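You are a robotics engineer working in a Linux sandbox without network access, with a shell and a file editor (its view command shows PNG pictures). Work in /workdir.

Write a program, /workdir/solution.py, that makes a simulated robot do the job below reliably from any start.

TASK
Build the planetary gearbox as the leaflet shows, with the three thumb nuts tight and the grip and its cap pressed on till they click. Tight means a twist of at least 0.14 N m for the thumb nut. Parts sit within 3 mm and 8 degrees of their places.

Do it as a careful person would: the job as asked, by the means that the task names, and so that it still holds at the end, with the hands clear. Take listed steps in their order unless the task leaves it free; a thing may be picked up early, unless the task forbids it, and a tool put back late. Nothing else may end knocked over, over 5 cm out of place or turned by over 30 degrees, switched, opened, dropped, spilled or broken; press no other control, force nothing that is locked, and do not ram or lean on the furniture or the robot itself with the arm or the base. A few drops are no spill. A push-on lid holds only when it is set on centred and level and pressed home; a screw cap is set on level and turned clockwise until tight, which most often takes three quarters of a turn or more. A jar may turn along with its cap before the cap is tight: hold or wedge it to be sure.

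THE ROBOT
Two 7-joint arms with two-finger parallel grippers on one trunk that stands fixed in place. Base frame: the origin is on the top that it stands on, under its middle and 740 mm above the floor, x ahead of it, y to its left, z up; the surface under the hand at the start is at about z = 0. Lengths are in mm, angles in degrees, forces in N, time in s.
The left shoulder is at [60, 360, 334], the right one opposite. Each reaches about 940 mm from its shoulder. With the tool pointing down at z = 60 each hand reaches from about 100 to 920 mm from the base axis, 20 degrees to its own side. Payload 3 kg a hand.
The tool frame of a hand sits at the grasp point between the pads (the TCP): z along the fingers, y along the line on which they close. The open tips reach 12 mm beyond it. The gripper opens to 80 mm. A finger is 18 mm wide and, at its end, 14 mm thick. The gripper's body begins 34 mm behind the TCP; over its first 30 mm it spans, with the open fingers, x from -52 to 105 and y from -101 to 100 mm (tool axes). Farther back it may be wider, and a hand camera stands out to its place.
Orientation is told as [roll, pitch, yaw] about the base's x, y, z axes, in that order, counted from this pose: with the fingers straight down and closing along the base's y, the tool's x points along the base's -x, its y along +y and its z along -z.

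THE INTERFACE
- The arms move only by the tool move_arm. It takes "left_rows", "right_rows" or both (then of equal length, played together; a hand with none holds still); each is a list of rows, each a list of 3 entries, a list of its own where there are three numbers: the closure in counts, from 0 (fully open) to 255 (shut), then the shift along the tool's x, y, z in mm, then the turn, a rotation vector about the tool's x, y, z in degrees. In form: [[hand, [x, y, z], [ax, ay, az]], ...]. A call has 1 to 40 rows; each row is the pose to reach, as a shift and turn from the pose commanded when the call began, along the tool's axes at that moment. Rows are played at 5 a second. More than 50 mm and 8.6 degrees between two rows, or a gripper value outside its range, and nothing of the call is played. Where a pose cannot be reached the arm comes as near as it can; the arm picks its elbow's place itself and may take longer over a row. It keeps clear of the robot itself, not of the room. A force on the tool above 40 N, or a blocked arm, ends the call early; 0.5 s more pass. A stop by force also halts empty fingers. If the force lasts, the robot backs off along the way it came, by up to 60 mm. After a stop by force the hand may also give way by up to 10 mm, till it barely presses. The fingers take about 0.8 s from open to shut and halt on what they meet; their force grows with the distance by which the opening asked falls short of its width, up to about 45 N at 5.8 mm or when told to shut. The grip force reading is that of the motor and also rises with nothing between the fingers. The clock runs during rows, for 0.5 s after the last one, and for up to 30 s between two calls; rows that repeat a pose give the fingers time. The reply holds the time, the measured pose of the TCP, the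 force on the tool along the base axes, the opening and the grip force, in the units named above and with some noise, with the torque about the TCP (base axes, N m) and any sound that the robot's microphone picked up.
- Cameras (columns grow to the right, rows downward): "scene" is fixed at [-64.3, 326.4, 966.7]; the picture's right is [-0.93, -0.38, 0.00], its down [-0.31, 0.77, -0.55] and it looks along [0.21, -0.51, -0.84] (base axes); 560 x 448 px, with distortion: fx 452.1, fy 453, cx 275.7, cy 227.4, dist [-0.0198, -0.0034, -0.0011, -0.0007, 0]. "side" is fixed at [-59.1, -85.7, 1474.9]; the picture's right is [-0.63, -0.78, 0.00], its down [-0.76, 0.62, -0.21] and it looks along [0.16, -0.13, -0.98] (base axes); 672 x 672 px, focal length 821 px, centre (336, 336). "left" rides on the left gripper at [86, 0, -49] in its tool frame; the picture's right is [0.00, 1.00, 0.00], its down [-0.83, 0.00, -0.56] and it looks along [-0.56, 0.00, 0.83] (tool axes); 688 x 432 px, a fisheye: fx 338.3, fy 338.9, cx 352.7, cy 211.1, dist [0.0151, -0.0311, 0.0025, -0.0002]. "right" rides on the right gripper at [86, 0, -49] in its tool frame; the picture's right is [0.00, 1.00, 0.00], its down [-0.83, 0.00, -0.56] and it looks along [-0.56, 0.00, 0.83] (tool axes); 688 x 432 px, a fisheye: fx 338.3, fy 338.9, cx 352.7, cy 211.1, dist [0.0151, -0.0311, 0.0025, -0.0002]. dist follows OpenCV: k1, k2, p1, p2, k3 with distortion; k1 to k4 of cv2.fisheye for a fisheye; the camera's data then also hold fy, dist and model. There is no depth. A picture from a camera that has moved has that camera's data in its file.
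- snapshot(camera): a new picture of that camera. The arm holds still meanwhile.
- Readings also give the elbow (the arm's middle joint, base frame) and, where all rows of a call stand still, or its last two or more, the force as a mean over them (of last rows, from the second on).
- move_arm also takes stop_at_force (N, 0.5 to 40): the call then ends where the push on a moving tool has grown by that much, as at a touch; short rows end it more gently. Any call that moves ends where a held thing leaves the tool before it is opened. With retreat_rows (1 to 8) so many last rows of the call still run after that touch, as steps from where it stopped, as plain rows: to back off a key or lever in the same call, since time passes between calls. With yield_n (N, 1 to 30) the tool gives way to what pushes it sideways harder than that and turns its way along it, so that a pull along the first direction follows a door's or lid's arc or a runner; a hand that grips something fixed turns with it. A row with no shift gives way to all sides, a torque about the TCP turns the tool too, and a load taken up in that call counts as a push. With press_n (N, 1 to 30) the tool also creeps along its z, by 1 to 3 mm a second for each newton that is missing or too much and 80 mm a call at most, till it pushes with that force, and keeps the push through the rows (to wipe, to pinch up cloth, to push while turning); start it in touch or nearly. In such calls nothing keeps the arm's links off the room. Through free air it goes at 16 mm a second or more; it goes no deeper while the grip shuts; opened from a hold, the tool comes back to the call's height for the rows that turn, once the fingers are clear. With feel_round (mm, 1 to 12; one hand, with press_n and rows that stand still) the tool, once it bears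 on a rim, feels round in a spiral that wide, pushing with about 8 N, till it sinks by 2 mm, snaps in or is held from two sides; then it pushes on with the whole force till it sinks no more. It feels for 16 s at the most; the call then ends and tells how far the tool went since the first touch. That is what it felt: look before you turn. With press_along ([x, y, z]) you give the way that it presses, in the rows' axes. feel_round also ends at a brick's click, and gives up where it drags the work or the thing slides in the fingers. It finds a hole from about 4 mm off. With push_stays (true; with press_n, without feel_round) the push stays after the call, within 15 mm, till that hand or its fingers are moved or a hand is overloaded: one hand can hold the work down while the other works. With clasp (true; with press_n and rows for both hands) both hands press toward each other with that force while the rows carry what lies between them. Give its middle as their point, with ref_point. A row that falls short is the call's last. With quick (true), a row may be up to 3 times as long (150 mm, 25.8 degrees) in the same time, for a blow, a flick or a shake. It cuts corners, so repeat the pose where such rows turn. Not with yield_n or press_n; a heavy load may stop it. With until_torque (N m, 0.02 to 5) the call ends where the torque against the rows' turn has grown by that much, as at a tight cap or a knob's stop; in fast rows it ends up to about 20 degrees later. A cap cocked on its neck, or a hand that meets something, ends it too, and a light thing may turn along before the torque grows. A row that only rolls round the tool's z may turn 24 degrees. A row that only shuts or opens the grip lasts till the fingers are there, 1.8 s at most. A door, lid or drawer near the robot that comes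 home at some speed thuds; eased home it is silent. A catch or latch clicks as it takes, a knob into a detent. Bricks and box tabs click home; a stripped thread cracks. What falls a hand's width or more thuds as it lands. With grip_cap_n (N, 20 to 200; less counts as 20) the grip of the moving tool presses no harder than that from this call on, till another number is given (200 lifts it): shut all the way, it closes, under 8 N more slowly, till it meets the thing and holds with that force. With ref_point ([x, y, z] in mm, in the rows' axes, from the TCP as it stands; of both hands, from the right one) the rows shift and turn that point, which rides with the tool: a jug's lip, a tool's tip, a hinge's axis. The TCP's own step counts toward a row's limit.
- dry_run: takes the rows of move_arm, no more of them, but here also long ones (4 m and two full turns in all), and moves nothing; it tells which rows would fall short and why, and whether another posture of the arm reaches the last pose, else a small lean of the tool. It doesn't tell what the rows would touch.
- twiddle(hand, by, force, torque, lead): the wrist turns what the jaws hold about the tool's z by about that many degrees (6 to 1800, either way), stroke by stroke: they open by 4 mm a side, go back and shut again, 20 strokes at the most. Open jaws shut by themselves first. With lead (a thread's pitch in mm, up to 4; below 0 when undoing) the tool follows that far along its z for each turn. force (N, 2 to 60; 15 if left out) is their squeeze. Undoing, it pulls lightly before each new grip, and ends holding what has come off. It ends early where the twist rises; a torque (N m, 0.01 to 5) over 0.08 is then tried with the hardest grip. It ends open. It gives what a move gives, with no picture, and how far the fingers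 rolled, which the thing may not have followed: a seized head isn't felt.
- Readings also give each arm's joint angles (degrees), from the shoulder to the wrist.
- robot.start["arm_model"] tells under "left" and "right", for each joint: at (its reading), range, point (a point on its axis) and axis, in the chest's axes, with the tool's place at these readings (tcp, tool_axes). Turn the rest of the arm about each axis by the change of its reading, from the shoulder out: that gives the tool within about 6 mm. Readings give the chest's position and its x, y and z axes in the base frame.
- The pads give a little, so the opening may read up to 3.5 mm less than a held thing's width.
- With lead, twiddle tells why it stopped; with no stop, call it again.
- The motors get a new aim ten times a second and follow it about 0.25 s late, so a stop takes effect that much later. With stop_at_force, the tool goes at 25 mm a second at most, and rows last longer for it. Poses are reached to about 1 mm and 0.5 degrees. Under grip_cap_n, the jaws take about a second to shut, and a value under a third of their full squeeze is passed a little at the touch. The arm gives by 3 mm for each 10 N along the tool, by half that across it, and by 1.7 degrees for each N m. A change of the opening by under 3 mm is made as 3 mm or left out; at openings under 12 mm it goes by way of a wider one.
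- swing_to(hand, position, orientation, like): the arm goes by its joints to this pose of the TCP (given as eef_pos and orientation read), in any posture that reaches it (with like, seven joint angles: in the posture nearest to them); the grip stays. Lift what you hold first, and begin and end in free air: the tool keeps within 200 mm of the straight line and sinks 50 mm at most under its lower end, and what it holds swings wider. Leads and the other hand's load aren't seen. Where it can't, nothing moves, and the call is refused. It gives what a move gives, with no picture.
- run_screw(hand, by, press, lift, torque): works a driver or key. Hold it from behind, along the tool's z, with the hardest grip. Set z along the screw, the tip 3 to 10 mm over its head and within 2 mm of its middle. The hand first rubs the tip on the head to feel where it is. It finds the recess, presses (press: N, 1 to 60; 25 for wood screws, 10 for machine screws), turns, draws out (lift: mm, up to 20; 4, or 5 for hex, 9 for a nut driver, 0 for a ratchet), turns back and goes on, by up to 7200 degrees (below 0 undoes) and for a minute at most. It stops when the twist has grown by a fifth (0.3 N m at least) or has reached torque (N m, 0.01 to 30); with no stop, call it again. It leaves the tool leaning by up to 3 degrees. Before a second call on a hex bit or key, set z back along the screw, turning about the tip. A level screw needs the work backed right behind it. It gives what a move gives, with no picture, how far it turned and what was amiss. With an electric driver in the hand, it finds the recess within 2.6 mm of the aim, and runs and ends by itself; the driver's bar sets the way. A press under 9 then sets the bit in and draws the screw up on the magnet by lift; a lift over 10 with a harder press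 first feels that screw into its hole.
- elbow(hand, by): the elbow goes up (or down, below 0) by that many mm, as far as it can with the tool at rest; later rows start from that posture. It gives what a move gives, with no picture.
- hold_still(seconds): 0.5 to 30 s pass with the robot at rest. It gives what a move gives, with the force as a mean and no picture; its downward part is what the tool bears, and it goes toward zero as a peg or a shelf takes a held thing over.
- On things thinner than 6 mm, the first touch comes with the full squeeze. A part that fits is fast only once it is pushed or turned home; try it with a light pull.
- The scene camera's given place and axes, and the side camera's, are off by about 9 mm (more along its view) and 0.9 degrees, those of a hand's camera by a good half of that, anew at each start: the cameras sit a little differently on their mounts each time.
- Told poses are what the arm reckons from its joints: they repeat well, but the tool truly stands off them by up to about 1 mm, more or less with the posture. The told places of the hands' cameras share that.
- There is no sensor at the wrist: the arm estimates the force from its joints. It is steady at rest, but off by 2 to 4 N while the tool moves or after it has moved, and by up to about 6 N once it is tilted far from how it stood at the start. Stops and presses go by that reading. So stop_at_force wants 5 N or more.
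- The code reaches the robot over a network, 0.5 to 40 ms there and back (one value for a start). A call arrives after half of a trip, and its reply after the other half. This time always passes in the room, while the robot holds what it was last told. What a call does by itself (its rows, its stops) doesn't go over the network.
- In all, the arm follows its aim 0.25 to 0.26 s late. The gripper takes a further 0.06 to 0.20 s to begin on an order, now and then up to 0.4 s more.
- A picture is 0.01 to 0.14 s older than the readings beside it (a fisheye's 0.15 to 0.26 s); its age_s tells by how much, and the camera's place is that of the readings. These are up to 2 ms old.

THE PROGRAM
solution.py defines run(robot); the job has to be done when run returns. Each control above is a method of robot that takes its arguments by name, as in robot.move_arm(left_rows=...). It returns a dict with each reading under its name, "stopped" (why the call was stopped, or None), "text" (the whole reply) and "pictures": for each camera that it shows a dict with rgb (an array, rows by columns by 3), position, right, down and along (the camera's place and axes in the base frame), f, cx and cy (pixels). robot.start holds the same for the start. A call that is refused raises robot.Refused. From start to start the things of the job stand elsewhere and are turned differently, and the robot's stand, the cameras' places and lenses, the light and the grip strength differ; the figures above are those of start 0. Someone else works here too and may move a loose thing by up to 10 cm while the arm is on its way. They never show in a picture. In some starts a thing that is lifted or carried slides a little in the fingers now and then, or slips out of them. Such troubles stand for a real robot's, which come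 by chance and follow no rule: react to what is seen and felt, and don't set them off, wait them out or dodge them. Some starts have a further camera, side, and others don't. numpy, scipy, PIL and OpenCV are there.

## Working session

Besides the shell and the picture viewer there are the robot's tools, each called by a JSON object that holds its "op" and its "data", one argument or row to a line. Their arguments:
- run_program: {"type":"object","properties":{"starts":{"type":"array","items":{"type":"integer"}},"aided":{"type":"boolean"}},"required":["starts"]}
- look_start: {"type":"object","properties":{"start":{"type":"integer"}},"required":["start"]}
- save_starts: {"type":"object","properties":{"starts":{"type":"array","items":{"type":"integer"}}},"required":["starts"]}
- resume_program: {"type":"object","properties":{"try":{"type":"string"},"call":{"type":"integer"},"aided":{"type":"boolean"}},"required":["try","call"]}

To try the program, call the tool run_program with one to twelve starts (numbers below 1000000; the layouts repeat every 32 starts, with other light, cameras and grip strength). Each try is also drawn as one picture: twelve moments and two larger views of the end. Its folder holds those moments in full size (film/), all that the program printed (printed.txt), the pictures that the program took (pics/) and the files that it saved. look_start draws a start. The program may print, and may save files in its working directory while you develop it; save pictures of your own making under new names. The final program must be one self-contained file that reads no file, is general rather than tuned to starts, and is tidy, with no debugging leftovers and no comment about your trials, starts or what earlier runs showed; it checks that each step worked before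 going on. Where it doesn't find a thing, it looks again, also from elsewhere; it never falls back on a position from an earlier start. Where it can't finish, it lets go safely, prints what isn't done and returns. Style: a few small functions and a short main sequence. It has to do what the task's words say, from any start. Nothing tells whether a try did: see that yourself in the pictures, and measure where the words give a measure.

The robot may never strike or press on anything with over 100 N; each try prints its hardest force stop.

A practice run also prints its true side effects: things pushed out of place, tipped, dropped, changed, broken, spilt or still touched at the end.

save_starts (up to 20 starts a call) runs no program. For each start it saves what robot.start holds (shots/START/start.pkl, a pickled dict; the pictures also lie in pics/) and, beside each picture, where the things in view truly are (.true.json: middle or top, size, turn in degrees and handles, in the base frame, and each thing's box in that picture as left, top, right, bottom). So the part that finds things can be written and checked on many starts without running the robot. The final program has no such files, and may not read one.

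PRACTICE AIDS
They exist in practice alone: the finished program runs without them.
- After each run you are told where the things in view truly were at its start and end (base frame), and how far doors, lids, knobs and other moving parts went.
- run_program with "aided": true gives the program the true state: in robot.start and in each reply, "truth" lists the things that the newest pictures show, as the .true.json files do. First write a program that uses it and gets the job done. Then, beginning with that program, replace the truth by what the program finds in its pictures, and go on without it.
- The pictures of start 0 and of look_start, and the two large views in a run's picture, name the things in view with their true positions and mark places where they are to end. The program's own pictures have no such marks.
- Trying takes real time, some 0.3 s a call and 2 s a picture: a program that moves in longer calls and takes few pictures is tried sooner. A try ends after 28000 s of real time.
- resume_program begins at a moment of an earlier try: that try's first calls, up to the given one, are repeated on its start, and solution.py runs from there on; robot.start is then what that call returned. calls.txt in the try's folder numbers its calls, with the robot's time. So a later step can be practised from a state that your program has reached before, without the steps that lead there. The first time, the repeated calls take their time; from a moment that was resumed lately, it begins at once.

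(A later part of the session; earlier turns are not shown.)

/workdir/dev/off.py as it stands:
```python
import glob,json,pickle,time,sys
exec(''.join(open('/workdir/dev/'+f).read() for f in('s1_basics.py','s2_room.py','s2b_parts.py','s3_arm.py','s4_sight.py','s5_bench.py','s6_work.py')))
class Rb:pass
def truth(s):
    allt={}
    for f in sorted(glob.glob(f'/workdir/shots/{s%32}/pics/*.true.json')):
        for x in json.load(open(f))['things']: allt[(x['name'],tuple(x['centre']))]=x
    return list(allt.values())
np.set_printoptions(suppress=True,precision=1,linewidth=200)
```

```bash
cd /workdir/dev; cat s5_bench.py s6_work.py
```

```text
# ---------------------------------------------------------------- the table and what lies on it

LUGS = polar(94, [45, 135, 225, 315])
LUG_CORNERS = polar(98, np.add.outer([41, 49], [0, 90, 180, 270]).ravel(), 4)
CALIBRATION = [  # the hand's turn and lean, and its place over the base
    (0, 0, (-40, 0, 220)), (0, 0, (0, 50, 110)), (40, 22, (0, 0, 120)), (85, 0, (0, 0, 100)), (20, 0, (0, -50, 110)),
    (-40, 0, (0, 0, 100)), (-85, 22, (0, 0, 120)), (-105, 0, (-40, 0, 220)), (-145, 0, (0, 0, 100))]
OUTLOOKS = [  # for the right hand, mirrored for the left: the eye, what it looks at, the yaw
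    ((350, -230, 420), (350, -230, 0), 0), ((190, 70, 380), (140, 90, 0), 15), ((280, -540, 400), (220, -540, 0), -45),
    ((470, -150, 330), (470, -150, 0), 30), ((430, -450, 330), (430, -450, 0), -30), ((250, -130, 280), (150, -130, 0), 60),
    ((130, -640, 330), (60, -540, 0), -80), ((330, -340, 260), (230, -340, 0), 0)]


def turned(pose, period):
    """The poses in which a part looks just the same."""
    return np.array([pose @ frame(rotvec=yaw * UP) for yaw in np.arange(0, 360, period)])


class Bench:
    """Knows the two arms, the base, the loose parts and the parts that are built in."""

    def __init__(self, robot):
        self.room = Room([Kinematics(robot.start, side).shoulder for side in ("right", "left")])
        self.arms = [Arm(robot, side, self.room) for side in ("right", "left")]
        self.arms[0].other, self.arms[1].other = self.arms[::-1]
        self.base = None
        self.loose, self.built, self.pegs = [], [], []

    def built_parts(self):
        return [Part(seat.kind, self.base @ seat.pose) for seat in self.built]

    def parts(self):
        return self.loose + self.built_parts()

    # ---- obstacles

    def mind(self, but=None, building=False):
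        """Tells the room what stands on the table, but for one part; when building, the base's plate doesn't count."""
        drums = [(*place, 26, 6) for place in self.pegs] + [(*place, 4, 22) for place in self.pegs]
        for part in (part for part in self.parts() if part is not but):
            drums += [(*carry(part.pose, (x, y, 0))[:2], radius, part.pose[2, 3] + height)
                      for x, y, radius, height in part.kind.drums]
        drums += [(*post[:2], 4, 60) for post in carry(self.base, POSTS)]
        if not building:
            drums += [(*self.base[:2, 3], 86, 15)] + [(*lug[:2], 13, 7) for lug in carry(self.base, LUGS)]
        self.room.drums = np.array(drums)

    def lies_free(self, place):
        """Whether a part could lie here: on the table, off the base, the leaflet and the robot."""
        return (-70 < place[0] < CLUTTER_FROM + 20 and abs(place[1] - self.base[1, 3]) < 650
                and length(place - self.base[:2, 3]) > 88 and self.room.leaflet_gaps(np.r_[place, 0]) > 0
                and drum_gaps(np.r_[place, 0, 0], self.room.feet) > 0)

    # ---- looking

    def candidates(self, view, kind, grid):
        """The loose parts of a kind that a picture shows; a bearing lies on its holder or on the bare table."""
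        for rest in kind.rests:
            places = [place for place in spots(view, kind, grid + rest * UP) if self.lies_free(place[:2])
                      and (len(kind.rests) == 1 or view.wood_round(place + 3 * UP, 16) == (rest == 0))]
            for place in places[:COUNTS[kind] + 4]:
                part = locate(view, kind, frame(place))
                part.distance = length(view.tool[:3, 3] - place)
                if part.score > 0.62 and part.distance < 650:
                    yield part

    def notice(self, view, centre=None, reach=150, kinds=COUNTS):
        """Notes the loose parts that a picture shows round a place, or anywhere, and returns them."""
        grid = table_grid((300, self.base[1, 3]), 380, 660) if centre is None else table_grid(centre, reach, reach)
        view, noticed = view.without(self.built_parts()), []
        for kind in kinds:
            noticed += [part for part in self.candidates(view, kind, grid)
                        if not any(overlap(part, other) for other in noticed + self.loose)]
        for part in noticed:
            same = [other for other in self.loose if other.kind is part.kind and length(other.place - part.place) < 18]
            if all(part.distance < other.distance + 60 or part.distance < 200 for other in same):
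                self.loose = [other for other in self.loose if other not in same] + [part]
            if part.pose[2, 3] > 10 and all(length(peg - part.place) > 18 for peg in self.pegs):
                self.pegs.append(part.place)
        self.mind()
        return [part for part in noticed if part in self.loose]

    def missing(self):
        return [kind for kind, count in COUNTS.items() if sum(part.kind is kind for part in self.loose + self.built) < count]

    def outlook(self, arm, number):
        """A picture of the table from high up, or None where the arm can't take it."""
        eye, target, yaw = OUTLOOKS[number]
        side = np.array([1, 1 if arm.side == "right" else -1, 1])
        eye, target = eye * side, target * side
        eye[1] = min(eye[1], self.room.wall - 230)
        try:
            arm.go_above([viewing_pose(eye, target, side[1] * yaw + turn) for turn in (0, 15, -15)])
            return arm.look()
        except Trouble:
            return None

    def find_base(self):
        for number in (0, 3, 1, 5):
            for arm in self.arms:
                view = self.outlook(arm, number)
                places = spots(view, PLATE, table_grid((340, 0), 220, 420)) if view else []
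                for base in (locate(view, PLATE, frame(place), 25, 10) for place in places[:3]):
                    if base.score > 0.6:
                        self.base = frame([*base.place, 0])
                        self.room.wall = base.place[1] + 850
                        return self.mind()
        raise Trouble("the base is not to be seen")

    def calibrate(self, arm):
        """Finds how the camera sits on the hand, and the base as this arm reckons, from pictures all round the base."""
        heading, views = bearing_of(self.base[:3, 3] - arm.shoulder), []
        for turn, lean, offset in CALIBRATION:
            goals = [frame(self.base[:3, 3], (heading + turn + more) * UP) @ frame(rotvec=(0, lean, 0)) @ tool_pose(offset)
                     for more in (0, -12, 12)]
            if arm.options(goals):
                arm.go_above(goals)
                views.append(arm.look())
        pose, _ = fit(views, PLATE, self.base, [20, 20, 3, 0, 0, 0], (40, 20, 10, 5), mount_slack=[8, 8, 8, 1, 1, 1])
        pose = max(turned(pose, 1), key=lambda base: sum(
            pick(view.hue("steel"), view.project(carry(base, POSTS + 57 * UP))).sum()
            + pick(view.hue("black"), view.project(carry(base, LUG_CORNERS))).sum() for view in views))
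        pose, shares = fit(views, BASE, pose, [20, 20, 3, 0, 0, 3], (6, 3, 2), mount_slack=[8, 8, 8, 1, 1, 1])
        if len(views) < 5 or np.median(shares) < 0.7:
            raise Trouble(f"the {arm.side} camera's pictures of the base don't agree")
        arm.mount = views[0].mount
        arm.base = self.base = pose
        self.mind()

    def survey(self):
        """Finds the base, the leaflet and the parts."""
        for arm in self.arms:
            arm.go(frame((-30, 0, 70)) @ arm.aim)
            arm.swing(PARKED)
        self.find_base()
        views = []
        for arm in self.arms:
            self.calibrate(arm)
            views += [view for view in (self.outlook(arm, number) for number in (1, 0, 2)) if view]
        leaflet = find_leaflet(views)
        if leaflet is not None:
            self.room.leaflet, self.room.leaflet_reach = leaflet, LEAFLET_WIDTH / 2 + 15
        for view in views:
            self.notice(view)
        self.search(range(3, len(OUTLOOKS)))

    def search(self, numbers):
        """Looks from these outlooks till no part is missing."""
        for arm in self.arms:
            for number in numbers:
                view = self.outlook(arm, number) if self.missing() else None
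                if view:
                    self.notice(view, kinds=self.missing())

    def find(self, kind):
        """The loose parts of a kind; looks round if none is known."""
        if all(part.kind is not kind for part in self.loose):
            self.search(range(len(OUTLOOKS)))
        parts = [part for part in self.loose if part.kind is kind]
        if not parts:
            raise Trouble(f"no {kind.name} is to be seen")
        return parts

    def park(self):
        for arm in self.arms:
            if not arm.is_parked:
                arm.swing(PARKED)


def overlap(part, other):
    """Whether a part would lie within a thing of the same look: a nut in the sun gear, a cap in a bearing's shadow."""
    gap = length(part.place - other.place)
    return (part.kind, other.kind) in ((NUT, SUN), (CAP, BEARING), (BEARING, GRIP)) and gap < 30


# ---------------------------------------------------------------- picking up and putting down

LEANS = (-25, -15, 0, 15, 30, 42, 49, 54)
WIDE_OPEN = 80
DETOUR = 11  # the cost of putting a part down to take it anew


@dataclass(eq=False)
class Grasp:
    cost: float
    arm: Arm
    part: Part
    hold: np.ndarray       # the tool's pose in the part's frame
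    opening: float
    posture: np.ndarray    # above the part
    suits: bool            # whether the part can go straight into its seat when held like this


def leaning(hold, lean):
    """The hold tipped about the line between the pads, with the fingertips as low as they were."""
    angle = np.radians(abs(lean))
    return frame((6 * np.cos(angle) + 9 * np.sin(angle) - 6) * UP) @ hold @ frame(6 * UP, (0, lean, 0)) @ frame(-6 * UP)


def grasps(bench, parts, choices, opening, suits):
    """For each part and each arm, the handiest of that arm's choices (hold, cost)."""
    found = []
    for part in parts:
        bench.mind(but=part)
        for arm in (arm for arm in bench.arms if choices[arm]):
            holds, costs = zip(*[(turn @ hold, cost + (hold - part.kind.holds[0])[2, 3] / 2) for hold, cost in choices[arm]
                                 for turn in turned(np.eye(4), part.kind.period)])
            found += [Grasp(cost + 0.5 * arm.is_parked, arm, part, holds[number], opening, posture, suits)
                      for cost, number, posture in arm.options(part.pose @ np.array(holds), opening, LIFT, costs)[:1]]
    return found


def plan_grasp(bench, parts, seat):
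    """The best grasp: one that suits the seat, else a leaning one, for a small part even with one finger reaching in."""
    kind = seat.kind
    bench.mind(building=True)
    choices = {arm: [(hold, 1.5 * cost) for hold in kind.holds for cost, _, _ in
                     arm.options(turned(arm.base @ seat.release, kind.period) @ hold, kind.width + 8, seat.lift)[:1]]
               for arm in bench.arms}
    detour = DETOUR + min([cost for arm in bench.arms for _, cost in choices[arm]], default=0)
    found = grasps(bench, parts, choices, kind.width + 12, True)
    if all(grasp.cost > detour + 2 for grasp in found):
        holds = [(leaning(hold, lean), detour + max(lean / 15, -lean / 8)) for hold in kind.holds for lean in LEANS]
        found += grasps(bench, parts, dict.fromkeys(bench.arms, holds), kind.width + 12, False)
        if kind in (NUT, CAP):
            aside = (WIDE_OPEN - kind.width) / 2 - 4
            holds = [(hold @ frame((0, y, 0)), cost + 2) for hold, cost in holds for y in (-aside, aside)]
            found += grasps(bench, parts, dict.fromkeys(bench.arms, holds), WIDE_OPEN, False)
    if not found:
        raise Trouble(f"no hand can take the {kind.name}")
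    return min(found, key=lambda grasp: grasp.cost)


def approach(bench, seat):
    """Brings a hand over a loose part for this seat; returns the grasp, set right by a picture from there, and that."""
    kind = seat.kind
    for _ in range(16):
        grasp = plan_grasp(bench, bench.find(kind), seat)
        arm, planned = grasp.arm, grasp.part
        bench.mind()
        arm.grip(grasp.opening)
        if not arm.try_above(planned.pose @ grasp.hold, grasp.posture):
            continue
        view = arm.look()
        bench.loose.remove(planned)
        for part in bench.notice(view, planned.place):
            if part.kind is kind and length(part.place - planned.place) < 6:
                part.pose = min(turned(part.pose, kind.period), key=lambda pose: length(pose[:3, 0] - planned.pose[:3, 0]))
                grasp.part, goal = part, part.pose @ grasp.hold
                bench.mind(but=part)
                if (arm.hand_gaps(goal[None], grasp.opening) > LEAST_GAPS).all() and arm.can_reach(goal):
                    return grasp, view
                arm.shunned.append(grasp.posture)
    raise Trouble(f"no hand gets at the {kind.name}")


def pick_up(bench, seat):
    """Takes a part for this seat and lifts it; returns the grasp."""
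    grasp, view = approach(bench, seat)
    arm, kind, goal = grasp.arm, seat.kind, grasp.part.pose @ grasp.hold
    turning = 5 * (kind.trials > 1)
    arm.go(frame((kind.height + 18 - grasp.hold[2, 3]) * UP) @ goal)
    if arm.feel(goal, 4, 10):
        arm.shunned.append(grasp.posture)
        raise Trouble(f"the fingers met something beside the {kind.name}")
    pose, shares = fit([view, arm.look()], kind, grasp.part.pose, [5, 5, 1, 0, 0, turning])
    if shares[1] < 0.4:
        raise Trouble(f"the {kind.name} is not between the fingers")
    held = np.linalg.inv(arm.pose) @ pose
    if grasp.opening == WIDE_OPEN:
        held[1, 3] = 0
    arm.grip(0)
    if not kind.fills(arm.opening):
        arm.grip(grasp.opening)
        arm.shunned.append(grasp.posture)
        raise Trouble(f"the fingers did not close on the {kind.name}")
    view = arm.look()
    pose, _ = fit([view], kind, view.tool @ held, [1, 1, 0, 0, 0, turning])
    arm.held = Part(kind, np.linalg.inv(view.tool) @ pose)
    bench.loose.remove(grasp.part)
    arm.retreat()
    return grasp


def see_hold(bench, arm):
    """Takes a picture and notes how far the held part has slid and turned in the fingers; returns the rest of the view."""
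    kind, view = arm.held.kind, arm.look()
    plain = view.without([part for part in bench.parts() if part.kind.hue == kind.hue])
    pose, _ = fit([plain], kind, view.tool @ arm.held.pose, [0, 0, 5, 0, 0, 0], (20, 10, 4))
    pose, _ = fit([plain], kind, pose, [0, 0, 5, 0, 0, 3 * (kind.trials > 1)], (3, 2))
    arm.held.pose = np.linalg.inv(view.tool) @ pose
    return view.without([Part(kind, pose)])


def room_at(bench, places, kind):
    """How much room a part would have at these places, counting the wide berth that a hand needs round the robot."""
    balls = np.c_[places, np.full(len(places), kind.radius)]
    robot = np.array([(0, 0, 0, 130)] + [(*arm.shoulder[:2], 0, 210) for arm in bench.arms])
    return np.minimum.reduce([drum_gaps(balls, bench.room.drums * [1, 1, 1, 9]), ball_gaps(balls, robot),
                              bench.room.leaflet_gaps(places) - kind.radius - 40, 630 - abs(places[:, 1] - bench.base[1, 3])])


def put_down(bench, arm):
    """Stands the held part on a free patch of the table that is easy to get at."""
    kind = arm.held.kind
    bench.mind()
    places = table_grid((330, 0), 200, 500)[::12, ::12].reshape(-1, 3)
    costs = length(places - arm.pose[:3, 3]) / 150 - np.minimum(room_at(bench, places, kind), 60) / 8
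    poses, costs = zip(*[(pose, costs[k]) for k in np.argsort(costs)[:15] for pose in turned(frame(places[k]), 30)])
    pose = poses[arm.go_above(np.array(poses) @ np.linalg.inv(arm.held.pose), kind.width + 12, LIFT, costs)]
    bench.notice(see_hold(bench, arm), pose[:2, 3], 100)
    if room_at(bench, pose[None, :3, 3], kind) < 10:
        raise Trouble(f"there is no room to put the {kind.name} down here")
    goal = pose @ np.linalg.inv(arm.held.pose)
    if not arm.feel(frame(8 * UP) @ goal, 5, 10):
        arm.feel(frame(-3 * UP) @ goal, 1, 6)
    if arm.pose[2, 3] > goal[2, 3] + 8:
        raise Trouble(f"the {kind.name} meets something above the table")
    arm.let_go(kind.width + 12)
    bench.loose.append(Part(kind, pose))
    bench.mind()


def free_hands(bench):
    """Lifts the hands out of what they were at, and stands on the table what they still hold."""
    for arm in bench.arms:
        arm.retreat()
        if arm.held and not arm.held.kind.fills(arm.opening):
            arm.held = None
        if arm.held:
            put_down(bench, arm)


# ---------------------------------------------------------------- building in

NUDGES = [(0, 0, 0)] + [(*polar(radius, angle)[:2], (-1) ** k) for radius in (1.5, 3)
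                        for k, angle in enumerate((0, 180, 60, 240, 120, 300))]
ATTEMPTS = 10
THREAD_LEAD, TIGHT = 1.25, 0.22
PUSHES = [(1, 30), (1, 40), (3, 40), (5, 40)]  # the length of the rows, and the force at which they end


def base_shift(bench, arm, view):
    """How far the base lies off the place where this arm reckons it, as seen from here."""
    base, shares = fit([view.without(bench.parts())], BASE, arm.base, [2, 2, 0, 0, 0, 0])
    shift = base[:3, 3] - arm.base[:3, 3]
    return frame(shift * (shares[0] > 0.55 and length(shift) < 2))


def lower(arm, seat, pose):
    """Lowers the held part into its seat; where it is held up, tries again a little to the side."""
    beyond = 0 if seat.kind is BEARING else 2.5
    hold = np.linalg.inv(arm.held.pose)
    arm.go(frame((seat.entry + 6 - pose[2, 3]) * UP) @ pose @ hold)
    for x, y, turn in NUDGES:
        goal = pose @ frame((x, y, 0), np.degrees(1.5 * turn / seat.kind.radius) * UP) @ hold
        if x or y:
            arm.feel(frame(3 * UP) @ arm.aim, 3, 30)
            arm.feel(frame((arm.aim[2, 3] - goal[2, 3]) * UP) @ goal, 3, 30)
        if arm.aim[2, 3] < goal[2, 3] + 4 or not arm.feel(frame(3 * UP) @ goal, 3, 12):
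            arm.feel(frame(-beyond * UP) @ goal, 1, 8)
        if arm.pose[2, 3] < goal[2, 3] + 2.5:
            return
    raise Trouble(f"the {seat.kind.name} does not go into its place")


def insert(bench, arm, seat):
    """Carries the held part over its seat, takes aim, lowers it and lets go."""
    kind = seat.kind
    bench.mind(building=True)
    poses = turned(arm.base @ seat.release, kind.period)
    pose = poses[arm.go_above(poses @ np.linalg.inv(arm.held.pose), kind.width + 8, seat.lift)]
    lower(arm, seat, base_shift(bench, arm, see_hold(bench, arm)) @ pose)
    arm.let_go(kind.width + 8)


def look_at_seat(bench, arm, seat):
    """Looks at a seat from up to three sides; returns its pose if the part sits in it, else None."""
    kind, pose = seat.kind, arm.base @ seat.pose
    bench.mind()
    yaws = np.arange(0, 360, 30)
    goals = [tool_pose([*pose[:2, 3], max(pose[2, 3] + kind.height, 60) + 45], yaw) for yaw in yaws]
    costs = np.maximum(-polar(1, yaws) @ seat.pose[:3, 3], 0) / 10 * (kind is NUT)  # keeps the sun gear from behind a nut
    expected = frame(seat.short * (kind is not BEARING) * UP) @ pose
    for _ in range(3):
        number = arm.go_above(goals, arm.opening, 0, costs)
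        view = arm.look()
        plain = view.without([part for part in bench.parts() if part.kind.hue == kind.hue])
        seen, shares = fit([plain], kind, expected, [0.5, 0.5, 5, 0, 0, 5 * (kind.trials > 1)], (8, 4, 2))
        if shares[0] > 0.45 and length(seen[:3, 3] - expected[:3, 3]) < 4:
            return base_shift(bench, arm, view.without([Part(kind, seen)])) @ pose
        costs = costs + 20 * (abs(wrap(yaws - yaws[number])) < 70)
    return None


def place(bench, seat):
    """Brings a part into this seat; returns the arm that then stands over it, and the seat's pose."""
    bringer = None
    for _ in range(ATTEMPTS):
        try:
            free_hands(bench)
            pose = look_at_seat(bench, bringer, seat) if bringer else None
            if pose is not None:
                return bringer, pose
            grasp = pick_up(bench, seat)
            bringer = grasp.arm if grasp.suits else None
            if bringer:
                insert(bench, bringer, seat)
        except Trouble as trouble:
            print(f"Trying again, since {trouble}.")
    raise Trouble(f"the {seat.kind.name} could not be brought to its place")


def tighten(arm, seat, pose):
    """Spins a nut down its post and twists it tight."""
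    arm.grip(NUT.width + 8)
    for height in (seat.short + 15.5, 19, 17, 17, 17):
        goal = tool_pose(pose[:3, 3] + height * UP, bearing_of(-arm.aim[:3, 0]))
        if arm.feel(goal, 5, 12):
            raise Trouble("the fingers met something beside a thumb nut")
        arm.call("twiddle", hand=arm.side, by=1800, lead=THREAD_LEAD, torque=TIGHT)
        arm.aim, arm.closure = arm.pose, int(255 * (1 - arm.opening / 80))
        if arm.reading["stopped"]:
            return
    raise Trouble("a thumb nut does not get tight")


def press_home(arm, seat, pose):
    """Presses on the part with the shut fingertips, harder each time, till it clicks."""
    top = tool_pose(pose[:3, 3] + (seat.kind.height + 12) * UP, bearing_of(-arm.aim[:3, 0]))
    arm.grip(0)
    for step, force in PUSHES:
        arm.go(frame(6 * UP) @ top)
        arm.feel(frame(-18 * UP) @ top, step, force)
        if "snap" in arm.sounds:
            return
    raise Trouble(f"the {seat.kind.name} does not click")


def build(bench, seat):
    for arm in bench.arms:
        arm.shunned, arm.sounds = [], ""
    arm, pose = place(bench, seat)
    if seat.kind is NUT:
        tighten(arm, seat, pose)
    elif seat.kind in (GRIP, CAP):
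        press_home(arm, seat, pose)
    arm.retreat()
    bench.built.append(seat)


def withdraw(bench):
    """Lets go safely and takes the hands out of the way."""
    for step in (free_hands, free_hands, Bench.park, Bench.park):
        with contextlib.suppress(Trouble):
            step(bench)


def run(robot):
    bench = Bench(robot)
    try:
        bench.survey()
        for seat in SEATS:
            build(bench, seat)
        print("The gearbox is built.")
    except Trouble as trouble:
        print(f"Stopped, since {trouble}. Not done:", ", ".join(seat.kind.name for seat in SEATS[len(bench.built):]))
    withdraw(bench)
```

```bash
cd /workdir/dev; cat devlib.py ol.py sh.py plan.py mk.sh; ls; ls ../runs | tail -30
```

```text
import pickle, time, inspect, traceback
np.set_printoptions(suppress=True,precision=2,linewidth=250)
LOG=[];OUT=open('out.txt','w',buffering=1);STATE={'truth':{}}
_print=print
def say(*a): _print(*a,file=OUT)
def print(*a): say('PRINT',*a); _print(f'#{STATE["n"]}',*[str(x)[:110] for x in a])
def six(T): return np.r_[T[:3,3],Rotation.from_matrix(T[:3,:3]).as_rotvec(degrees=True)]
def save(): pickle.dump(LOG,open('log.pkl','wb'))
def show(side,r,tag=''):
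    g=lambda n:r[side+'_'+n]
    ex={k:v for k,v in r.items() if not k.startswith(('left','right','chest')) and k not in('text','pictures','clock','truth','arm_model') and not k.startswith(('stopped ','stops so')) and v}
    say(f'#{STATE.get("n")} {side[0]} {tag} t{r["clock"]}',g('eef_pos'),g('orientation'),'F',g('wrist_force'),'Mz',g('moment')[2],'w',g('grip_width'),str(ex).replace("; the commanded pose now lies on the row's line, as far along as the tool got",'').replace('the force on the tool changed by as much as was asked','FORCE')[:400] if ex else '')
class Spy:
    def __init__(s,robot): s._r=robot; STATE['n']=0; STATE['start']=robot.start
    def __getattr__(s,name):
        f=getattr(s._r,name)
        if name in('start','Refused'): return f
        def call(**k):
            STATE['n']+=1
            try: r=f(**k)
            except s._r.Refused as e: say(f'#{STATE["n"]} REFUSED',name,str(e)[:150]); raise
            if name=='snapshot': STATE['pic']=r['pictures'][k['camera']];STATE['truth']=r.get('truth')
            elif name=='dry_run':
                if 'fall short' in r['text']: say(f'#{STATE["n"]} dry',r['text'][:200].replace('\n',' '))
            else:
                opts={a:b for a,b in k.items() if not a.endswith('rows') and a not in('like','position','orientation','hand','seconds')}
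                side=k.get('hand') or ('left' if 'left_rows' in k else 'right')
                if name!='hold_still' or r.get('heard') or r.get('stopped'):
                    who=[x.function for x in inspect.stack(0)[1:9] if x.function not in('call','follow','go','feel','hop','swing','try_above','go_above','<module>','_look','look')][:1]
                    show(side,r,name[:5]+' '+' '.join(who+[f'{x}={y}' for x,y in opts.items()]))
                    if name=='twiddle': say('      TEXT',[l for l in r['text'].split('\n') if not l.startswith(('left','right','chest','clock'))])
            return r
        return call
_look=Arm.look
def look(s):
    try: return _look(s)
    finally:
        LOG.append(dict(tag=inspect.stack(0)[1].function,n=STATE['n'],cam=s.side,pic=STATE['pic'],mount=s.mount,base=s.base,truth=STATE.get('truth'),read={k:v for k,v in s.reading.items() if k not in('pictures','text')}));say(f'#{STATE["n"]} picture {len(LOG)-1} {LOG[-1]["tag"]} q',s.posture.round().astype(int))
Arm.look=look
_fit=fit
def fit(views,kind,pose,slack,*a,**k):
    p,q=_fit(views,kind,pose,slack,*a,**k);who=[f.function for f in inspect.stack(0)[1:3]]
    if who[0]!='locate':
        say('   fit',who[0],kind.name,'at',p[:3,3],'yaw %.1f'%bearing_of(p[:3,0]),'tilt',np.degrees(p[:2,2]),'moved',p[:3,3]-pose[:3,3],'in tool',carry(np.linalg.inv(views[-1].tool),p[:3,3]),'share',q)
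        if LOG: LOG[-1].setdefault('fits',[]).append((kind.name,p))
    return p,q
_plan=plan_grasp
def plan_grasp(*a):
    g=_plan(*a);T=g.part.pose@g.hold
    say('PLAN',g.part.kind.name,g.part.pose[:3,3],'%.2f'%g.part.score,g.arm.side,'cost %.1f'%g.cost,'lean %.0f'%np.degrees(np.arcsin(T[2,0])),'open',g.opening,'suits',g.suits);return g
plan_grasp.__name__='plan_grasp'
def report(bench):
    for a in bench.arms: say(a.side,'mount',six(np.linalg.inv(MOUNT)@a.mount),'base',six(a.base))
    say('leaflet',six(bench.room.leaflet))
    for p in bench.loose: say(p.kind.name,p.pose[:3,3],'%.2f %.0f'%(p.score,p.distance))
KINDS={k.name:k for k in COUNTS}
def checkpoint(bench,tag):
    P=lambda ps:[(p.kind.name,p.pose,p.score,p.distance) for p in ps]
    d=dict(n=STATE['n'],start={k:v for k,v in STATE['start'].items() if k!='pictures'},base=bench.base,loose=P(bench.loose),built=len(bench.built),pegs=bench.pegs,room=dict(vars(bench.room)),
        arms=[{k:({a:b for a,b in v.items() if a!='pictures'} if k=='reading' else v) for k,v in vars(a).items() if k in('reading','aim','closure','hover','mount','base','random')} for a in bench.arms])
    pickle.dump(d,open(f'ck_{STATE["n"]}.pkl','wb')); say('CHECKPOINT',STATE['n'],tag)
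def restore(robot,path):
    d=pickle.load(open(path,'rb'))
    class R:
        start=d['start']
        def __getattr__(s,n): return getattr(robot,n)
    b=_Bench(Spy(R()));STATE['n']=d['n']
    P=lambda ps:[Part(KINDS[n],*r) for n,*r in ps]
    b.base,b.loose,b.built,b.pegs=d['base'],P(d['loose']),SEATS[:d['built']],d['pegs'];vars(b.room).update(d['room'])
    for a,x in zip(b.arms,d['arms']): vars(a).update(x)
    return b
_Bench=Bench;RESUME=None;UNTIL=99
def run(robot):
    bench=restore(robot,RESUME) if RESUME else Bench(Spy(robot))
    try:
        if not RESUME: bench.survey();report(bench)
        for seat in SEATS[len(bench.built):UNTIL]:
            checkpoint(bench,f'seat {len(bench.built)} {seat.kind.name}');build(bench,seat)
        print('built')
    except Trouble as trouble: print(f'Stopped, since {trouble}. Built {len(bench.built)}')
    except Exception: print('CRASH');say(traceback.format_exc())
    finally: save()
    try: withdraw(bench)
    finally: save()
# offline helpers
exec(open('/workdir/dev/plan.py').read().split("if __"+"name__")[0])
import glob,re
from mont import mont
KINDS={k.name:k for k in COUNTS}
def load(path):
    d=pickle.load(open(path,'rb'));r=Rb();r.start=d['start'];b=Bench(r)
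    P=lambda ps:[Part(KINDS[n],*r) for n,*r in ps]
    b.base,b.loose,b.built,b.pegs=d['base'],P(d['loose']),SEATS[:d['built']],d['pegs'];vars(b.room).update(d['room'])
    for a,x in zip(b.arms,d['arms']): vars(a).update(x)
    return b
def cks(run): return sorted(glob.glob(f'/workdir/runs/{run}/ck_*.pkl'),key=lambda f:int(re.findall(r'ck_(\d+)',f)[0]))
def logs(run): return pickle.load(open(f'/workdir/runs/{run}/log.pkl','rb'))
def mkview(l):
    s=l['cam'];T=tool_pose(l['read'][s+'_eef_pos'],*l['read'][s+'_orientation'][::-1])
    return View(l['pic'],T,l['mount'],l['read'].get(s+'_grip_width',80))
_v=open('/workdir/dev/vis.py').read(); exec(_v[_v.index('def bgr'):])
# usage: sh.py run out cols size  call-numbers...   (closeups round the last fit, or whole picture if size=0)
exec(open('/workdir/dev/ol.py').read())
run,out,cols,size=sys.argv[1],sys.argv[2],int(sys.argv[3]),int(sys.argv[4]);L=logs(run);ims=[]
for n in sys.argv[5:]:
    whole=n.endswith('w');n=int(n.rstrip('w'))
    l=min(L,key=lambda l:abs(l['n']-n));v=mkview(l);fits=[f for f in l.get('fits',[]) if f[0] in KINDS]
    if fits and not whole: ims.append(closeup(v,KINDS[fits[-1][0]],fits[-1][1],size,f"{l['n']} {l['tag']}"))
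    else:
        im=bgr(v)
        for name,p in fits[-1:]: draw(im,v,KINDS[name],p)
        im=cv2.resize(im[::-1,::-1],None,fx=size/432,fy=size/432,interpolation=cv2.INTER_AREA);cv2.putText(im,f"{l['n']} {l['tag']}",(2,12),0,.42,(255,255,0));ims.append(im)
    if fits:
        p=fits[-1][1];T=[t for t in l['truth'] or [] if NAMES.get(t['name']) is KINDS[fits[-1][0]]]
        if T: t=min(T,key=lambda t:length(np.array(t['centre'])-p[:3,3]));print(l['n'],l['tag'],p[:3,3],{k:x for k,x in t.items() if k not in('box',)})
mont(out,cols,1,ims)
import sys
exec(open('/workdir/dev/off.py').read())
sys.path.insert(0,'/workdir/dev')
NAMES={'skate bearing':BEARING,'sun gear':SUN,'planet gear':PLANET,'ring gear':RING,'three-armed bridge':BRIDGE,'thumb nut':NUT,'hand grip':GRIP,'centre cap':CAP}
LAY=pickle.load(open('/workdir/dev/layouts.pkl','rb'));LAY[23]=(340,0)
def world(s):
    r=Rb();r.start=pickle.load(open(f'/workdir/shots/{s}/start.pkl','rb'));b=Bench(r)
    b.base=frame((*LAY[s],0));b.room.wall=LAY[s][1]+850
    for A in b.arms: A.reading=dict(A.reading);A.reading[A.side+'_joint angles']=PARKED;A.base=b.base
    b.room.leaflet,b.room.leaflet_reach=frame((LAY[s][0]+190,LAY[s][1],0)),225
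    for t in truth(s):
        if 'leaf' in t['name']: b.room.leaflet=frame((*t['centre'][:2],0),(t['yaw']+90)*UP)@frame((-96,0,0))
        if t['name'] in NAMES:
            k=NAMES[t['name']];p=frame((*t['centre'][:2],k.rests[0]),t['yaw']*UP)
            if k is PLANET: p=p@frame(rotvec=15*UP)
            if k is BRIDGE: p=p@frame(rotvec=90*UP)@frame((-10.5,0,0))
            b.loose.append(Part(k,p))
    b.pegs=[p.place for p in b.loose if p.kind is BEARING];b.mind()
    return b
if __name__=='__main__':
  for s in map(int,sys.argv[1:]) if sys.argv[1:] else range(32):
    b=world(s);out=[];t=time.time()
    for seat in SEATS:
        parts=[p for p in b.loose if p.kind is seat.kind]
        if not parts: out.append('?');b.built.append(seat);continue
        try:
            G=plan_grasp(b,parts,seat);arm,part,q=G.arm,G.part,G.posture;b.mind(but=part)
            low=arm.solve((part.pose@G.hold)[None],[q])[0];g=arm.gaps(low,G.opening)[:,0]
            c=arm.strain(low)[0];T=arm.tools(q)[0]
            out.append(f'{arm.side[0]}{c:.0f}'+('F' if abs(q[4])>90 else '')+('' if G.suits else f'(L{np.degrees(np.arcsin(T[2,0])):.0f}'+('W)' if G.opening==80 else ')'))+(f'<{seat.kind.name[:4]} {part.place[0]:.0f},{part.place[1]:.0f} gaps {g[0]:.0f},{g[1]:.0f},{g[2]:.0f}>' if g[0]<6 or g[1]<3 or g[2]<8 else ''))
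        except Trouble: out.append(f'[{seat.kind.name} {parts[0].place}]');part=parts[0]
        b.loose.remove(part);b.built.append(seat)
    print(s,' '.join(out),'%.0fs'%(time.time()-t),flush=True)
#!/bin/bash
cd /workdir/dev; cat s1_basics.py s2_room.py s2b_parts.py s3_arm.py s4_sight.py s5_bench.py s6_work.py "$@" > /workdir/solution.py
ba.py
cal23_left.pkl
cal23_right.pkl
cam.py
devlib.py
e1.py
e10.py
e11.py
e12.py
e13.py
e2.py
e3.py
e4.py
e5.py
e6.py
e7.py
e8.py
e9.py
lay.py
layouts.pkl
lib0.py
mk.sh
mont.py
off.py
ol.py
old
ovl.py
plan.py
plan.txt
plan1.txt
plan2.txt
prof.py
s1_basics.py
s2_room.py
s2b_parts.py
s3_arm.py
s4_sight.py
s5_bench.py
s6_work.py
sh.py
shapefit.py
t1.py
t10.py
t11.py
t12.py
t13.py
t14.py
t15.py
t16.py
t2.py
t3.py
t4.py
t5.py
t6.py
t7.py
t8.py
t9.py
vis.py
010_start47
010_start48
010_start53
010_start63
011_start2
011_start23
012_start2
012_start23
013_start23
014_start64
014_start67
014_start68
014_start69
014_start70
014_start74
014_start76
014_start80
014_start83
014_start85
014_start88
014_start93
015_start23
016_start23
017_start23
018_start101
018_start103
018_start115
018_start119
018_start127
018_start96
```

```bash
cd /workdir/runs; grep -n -i -E "left the|leaves|slip|PRINT|thud" 018_start*/out.txt 014_start93/out.txt | cut -c1-330 | head -50; cat ../dev/off.py; sed -n '/def bgr/,$p' ../dev/vis.py
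```

```text
018_start101/out.txt:618:PRINT built
018_start103/out.txt:339:#367 r move_ lower stop_at_force=30 t368.1 [380.1, 45.0, 45.1] [-0.3, 0.0, 36.0] F [-0.9, -0.4, 0.3] Mz 0.18 w 0.0 {'stopped': 'stopped in row 2 (right hand): the held thing left the tool; the commanded pose is now the measured one'}
018_start103/out.txt:340:PRINT Trying again, since the ring gear has left the fingers.
018_start103/out.txt:389:#417 l move_ retreat t417.4 [434.6, 521.5, 86.3] [-0.1, 0.0, 30.1] F [1.5, -0.6, 0.5] Mz -0.11 w 0.0 {'stopped': 'stopped in row 3 (left hand): the held thing left the tool; the commanded pose is now the measured one'}
018_start103/out.txt:390:PRINT Trying again, since stopped in row 3 (left hand): the held thing left the tool; the commanded pose is now the measured one.
018_start103/out.txt:402:#431 l move_ retreat t429.4 [425.5, 423.2, 86.2] [0.0, -0.2, 15.1] F [0.2, 0.2, 0.2] Mz -0.04 w 0.0 {'stopped': 'stopped in row 3 (left hand): the held thing left the tool; the commanded pose is now the measured one'}
018_start103/out.txt:403:PRINT Trying again, since stopped in row 3 (left hand): the held thing left the tool; the commanded pose is now the measured one.
018_start103/out.txt:504:PRINT Trying again, since the thumb nut does not go into its place.
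018_start103/out.txt:585:PRINT Trying again, since the thumb nut does not go into its place.
018_start103/out.txt:670:PRINT Trying again, since the thumb nut does not go into its place.
018_start103/out.txt:676:#714 l move_ put_down stop_at_force=10 t725.0 [369.9, -69.4, 26.3] [0.0, 0.3, -59.9] F [-0.3, 0.6, 1.9] Mz 0.07 w 0.0 {'stopped': 'stopped in row 13 (left hand): the held thing left the tool; the commanded pose is now the measured one'}
018_start103/out.txt:677:PRINT Trying again, since the thumb nut has left the fingers.
018_start103/out.txt:778:PRINT Trying again, since the thumb nut does not go into its place.
018_start103/out.txt:784:PRINT Trying again, since there is no room to put the thumb nut down here.
018_start103/out.txt:785:PRINT Stopped, since the thumb nut could not be brought to its place. Built 10
018_start115/out.txt:176:PRINT Trying again, since the bearing does not go into its place.
018_start115/out.txt:692:PRINT built
018_start119/out.txt:178:PRINT Trying again, since the bearing is not between the fingers.
018_start119/out.txt:188:PRINT Trying again, since the bearing is not between the fingers.
018_start119/out.txt:198:PRINT Trying again, since the bearing is not between the fingers.
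018_start119/out.txt:208:PRINT Trying again, since the bearing is not between the fingers.
018_start119/out.txt:218:PRINT Trying again, since the bearing is not between the fingers.
018_start119/out.txt:602:PRINT built
018_start127/out.txt:435:PRINT Trying again, since the bridge does not go into its place.
018_start127/out.txt:443:PRINT Trying again, since the bridge meets something above the table.
018_start127/out.txt:450:PRINT Trying again, since the bridge meets something above the table.
018_start127/out.txt:457:PRINT Trying again, since the bridge meets something above the table.
018_start127/out.txt:464:PRINT Trying again, since the bridge meets something above the table.
018_start127/out.txt:471:PRINT Trying again, since the bridge meets something above the table.
018_start127/out.txt:478:PRINT Trying again, since the bridge meets something above the table.
018_start127/out.txt:485:PRINT Trying again, since the bridge meets something above the table.
018_start127/out.txt:492:PRINT Trying again, since the bridge meets something above the table.
018_start127/out.txt:499:PRINT Trying again, since the bridge meets something above the table.
018_start127/out.txt:500:PRINT Stopped, since the bridge could not be brought to its place. Built 9
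018_start96/out.txt:165:PRINT Trying again, since the right arm can't get there.
018_start96/out.txt:166:PRINT Trying again, since the right arm can't get there.
018_start96/out.txt:167:PRINT Trying again, since the right arm can't get there.
018_start96/out.txt:168:PRINT Trying again, since the right arm can't get there.
018_start96/out.txt:169:PRINT Trying again, since the right arm can't get there.
018_start96/out.txt:170:PRINT Trying again, since the right arm can't get there.
018_start96/out.txt:171:PRINT Trying again, since the right arm can't get there.
018_start96/out.txt:172:PRINT Trying again, since the right arm can't get there.
018_start96/out.txt:173:PRINT Trying again, since the right arm can't get there.
018_start96/out.txt:174:PRINT Stopped, since the bearing could not be brought to its place. Built 2
014_start93/out.txt:183:#224 r swing  t250.4 [250.5, 21.9, 154.9] [0.1, 0.1, 42.3] F [-2.2, -0.3, -3.8] Mz 0.06 w 0.0 {'stopped': 'stopped (right hand): the held thing left the tool; the commanded pose is now the measured one', 'heard': 'thud'}
014_start93/out.txt:184:TROUBLE stopped (right hand): the held thing left the tool; the commanded pose is now the measured one
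import glob,json,pickle,time,sys
exec(''.join(open('/workdir/dev/'+f).read() for f in('s1_basics.py','s2_room.py','s2b_parts.py','s3_arm.py','s4_sight.py','s5_bench.py','s6_work.py')))
class Rb:pass
def truth(s):
    allt={}
    for f in sorted(glob.glob(f'/workdir/shots/{s%32}/pics/*.true.json')):
        for x in json.load(open(f))['things']: allt[(x['name'],tuple(x['centre']))]=x
    return list(allt.values())
np.set_printoptions(suppress=True,precision=1,linewidth=200)
def bgr(v,g=.8): return (255*np.clip((v.rgb[...,::-1]-4)/255,0,1)**g).astype('u1').copy()
NAMES={'skate bearing':BEARING,'sun gear':SUN,'planet gear':PLANET,'ring gear':RING,'three-armed bridge':BRIDGE,'thumb nut':NUT,'hand grip':GRIP,'centre cap':CAP}
def draw(im,v,kind,pose,col=(0,255,0),k=1):
    pts,_=outline(v,kind.solids,pose)
    for q in v.project(carry(pose,pts)): cv2.circle(im,tuple(((q+.5)*k-.5).round().astype(int).tolist()),0,col,-1)
def closeup(v,kind,pose,size=300,text=''):
    pts,_=outline(v,kind.solids,pose);px=v.project(carry(pose,pts));px=px[(px>0).all(1)&(px<[688,432]).all(1)]
    if not len(px): px=np.array([[0,0],[688,432]])
    c=(px.min(0)+px.max(0))/2;h=max(np.ptp(px,axis=0))/2+14;k=size/(2*h)
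    M=np.array([[k,0,size/2-k*c[0]],[0,k,size/2-k*c[1]]]);im=cv2.warpAffine(bgr(v),M,(size,size),flags=cv2.INTER_CUBIC)
    for q in px: cv2.circle(im,tuple((M@[*q,1]).round().astype(int).tolist()),0,(0,255,0),-1)
    cv2.putText(im,text,(2,12),0,.42,(255,255,0));return im
```

```bash
cd /workdir/runs; for s in 96 101 103 115 119 127; do echo $s $(grep "fit see_hold" 018_start$s/out.txt | awk 'NR%2==0' | sed -E 's/.*see_hold ([a-z]+).*share \[(.*)\]/\1:\2/' | tr '\n' ' '); done
```

```text
96 bearing:1. bearing:1.
101 bearing:1. bearing:1. bearing:1. bearing:1. sun:1. sun:0.87 planet:1. planet:1. planet:0.85 planet:1. ring:0.84 bridge:0.9 thumb:0.67 thumb:0.35 thumb:0.62 grip:0.52 cap:1.
103 bearing:1. bearing:0.99 bearing:1. bearing:1. sun:0.86 planet:0.99 planet:0.97 planet:0.95 ring:0.03 bridge:0.94 thumb:0.69 thumb:0.76 thumb:0.89 thumb:0.72 thumb:0.77 thumb:0.79 thumb:0.8 thumb:1. thumb:0.77 thumb:0.79 thumb:0.77
115 bearing:0.99 bearing:0.99 bearing:0.18 bearing:0.99 bearing:1. bearing:0.99 sun:0.98 planet:1. planet:0.99 planet:1. ring:0.84 bridge:0.59 thumb:0.58 thumb:0.84 thumb:0.64 thumb:1. thumb:0.85 grip:0.65 cap:1.
119 bearing:1. bearing:1. bearing:1. bearing:0.94 sun:0.97 planet:1. planet:0.99 planet:0.92 ring:0.89 bridge:0.98 thumb:0.58 thumb:0.61 thumb:0.65 grip:0.83 cap:1.
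127 bearing:1. bearing:1. bearing:1. bearing:1. sun:0.86 planet:0.99 planet:0.99 planet:0.99 planet:1. ring:0.91 bridge:0.26 bridge:0.34 bridge:0.38 bridge:0.45 bridge:0.46 bridge:0.42 bridge:0.43 bridge:0.41 bridge:0.42 bridge:0.42 bridge:0.39 bridge:0.39
```

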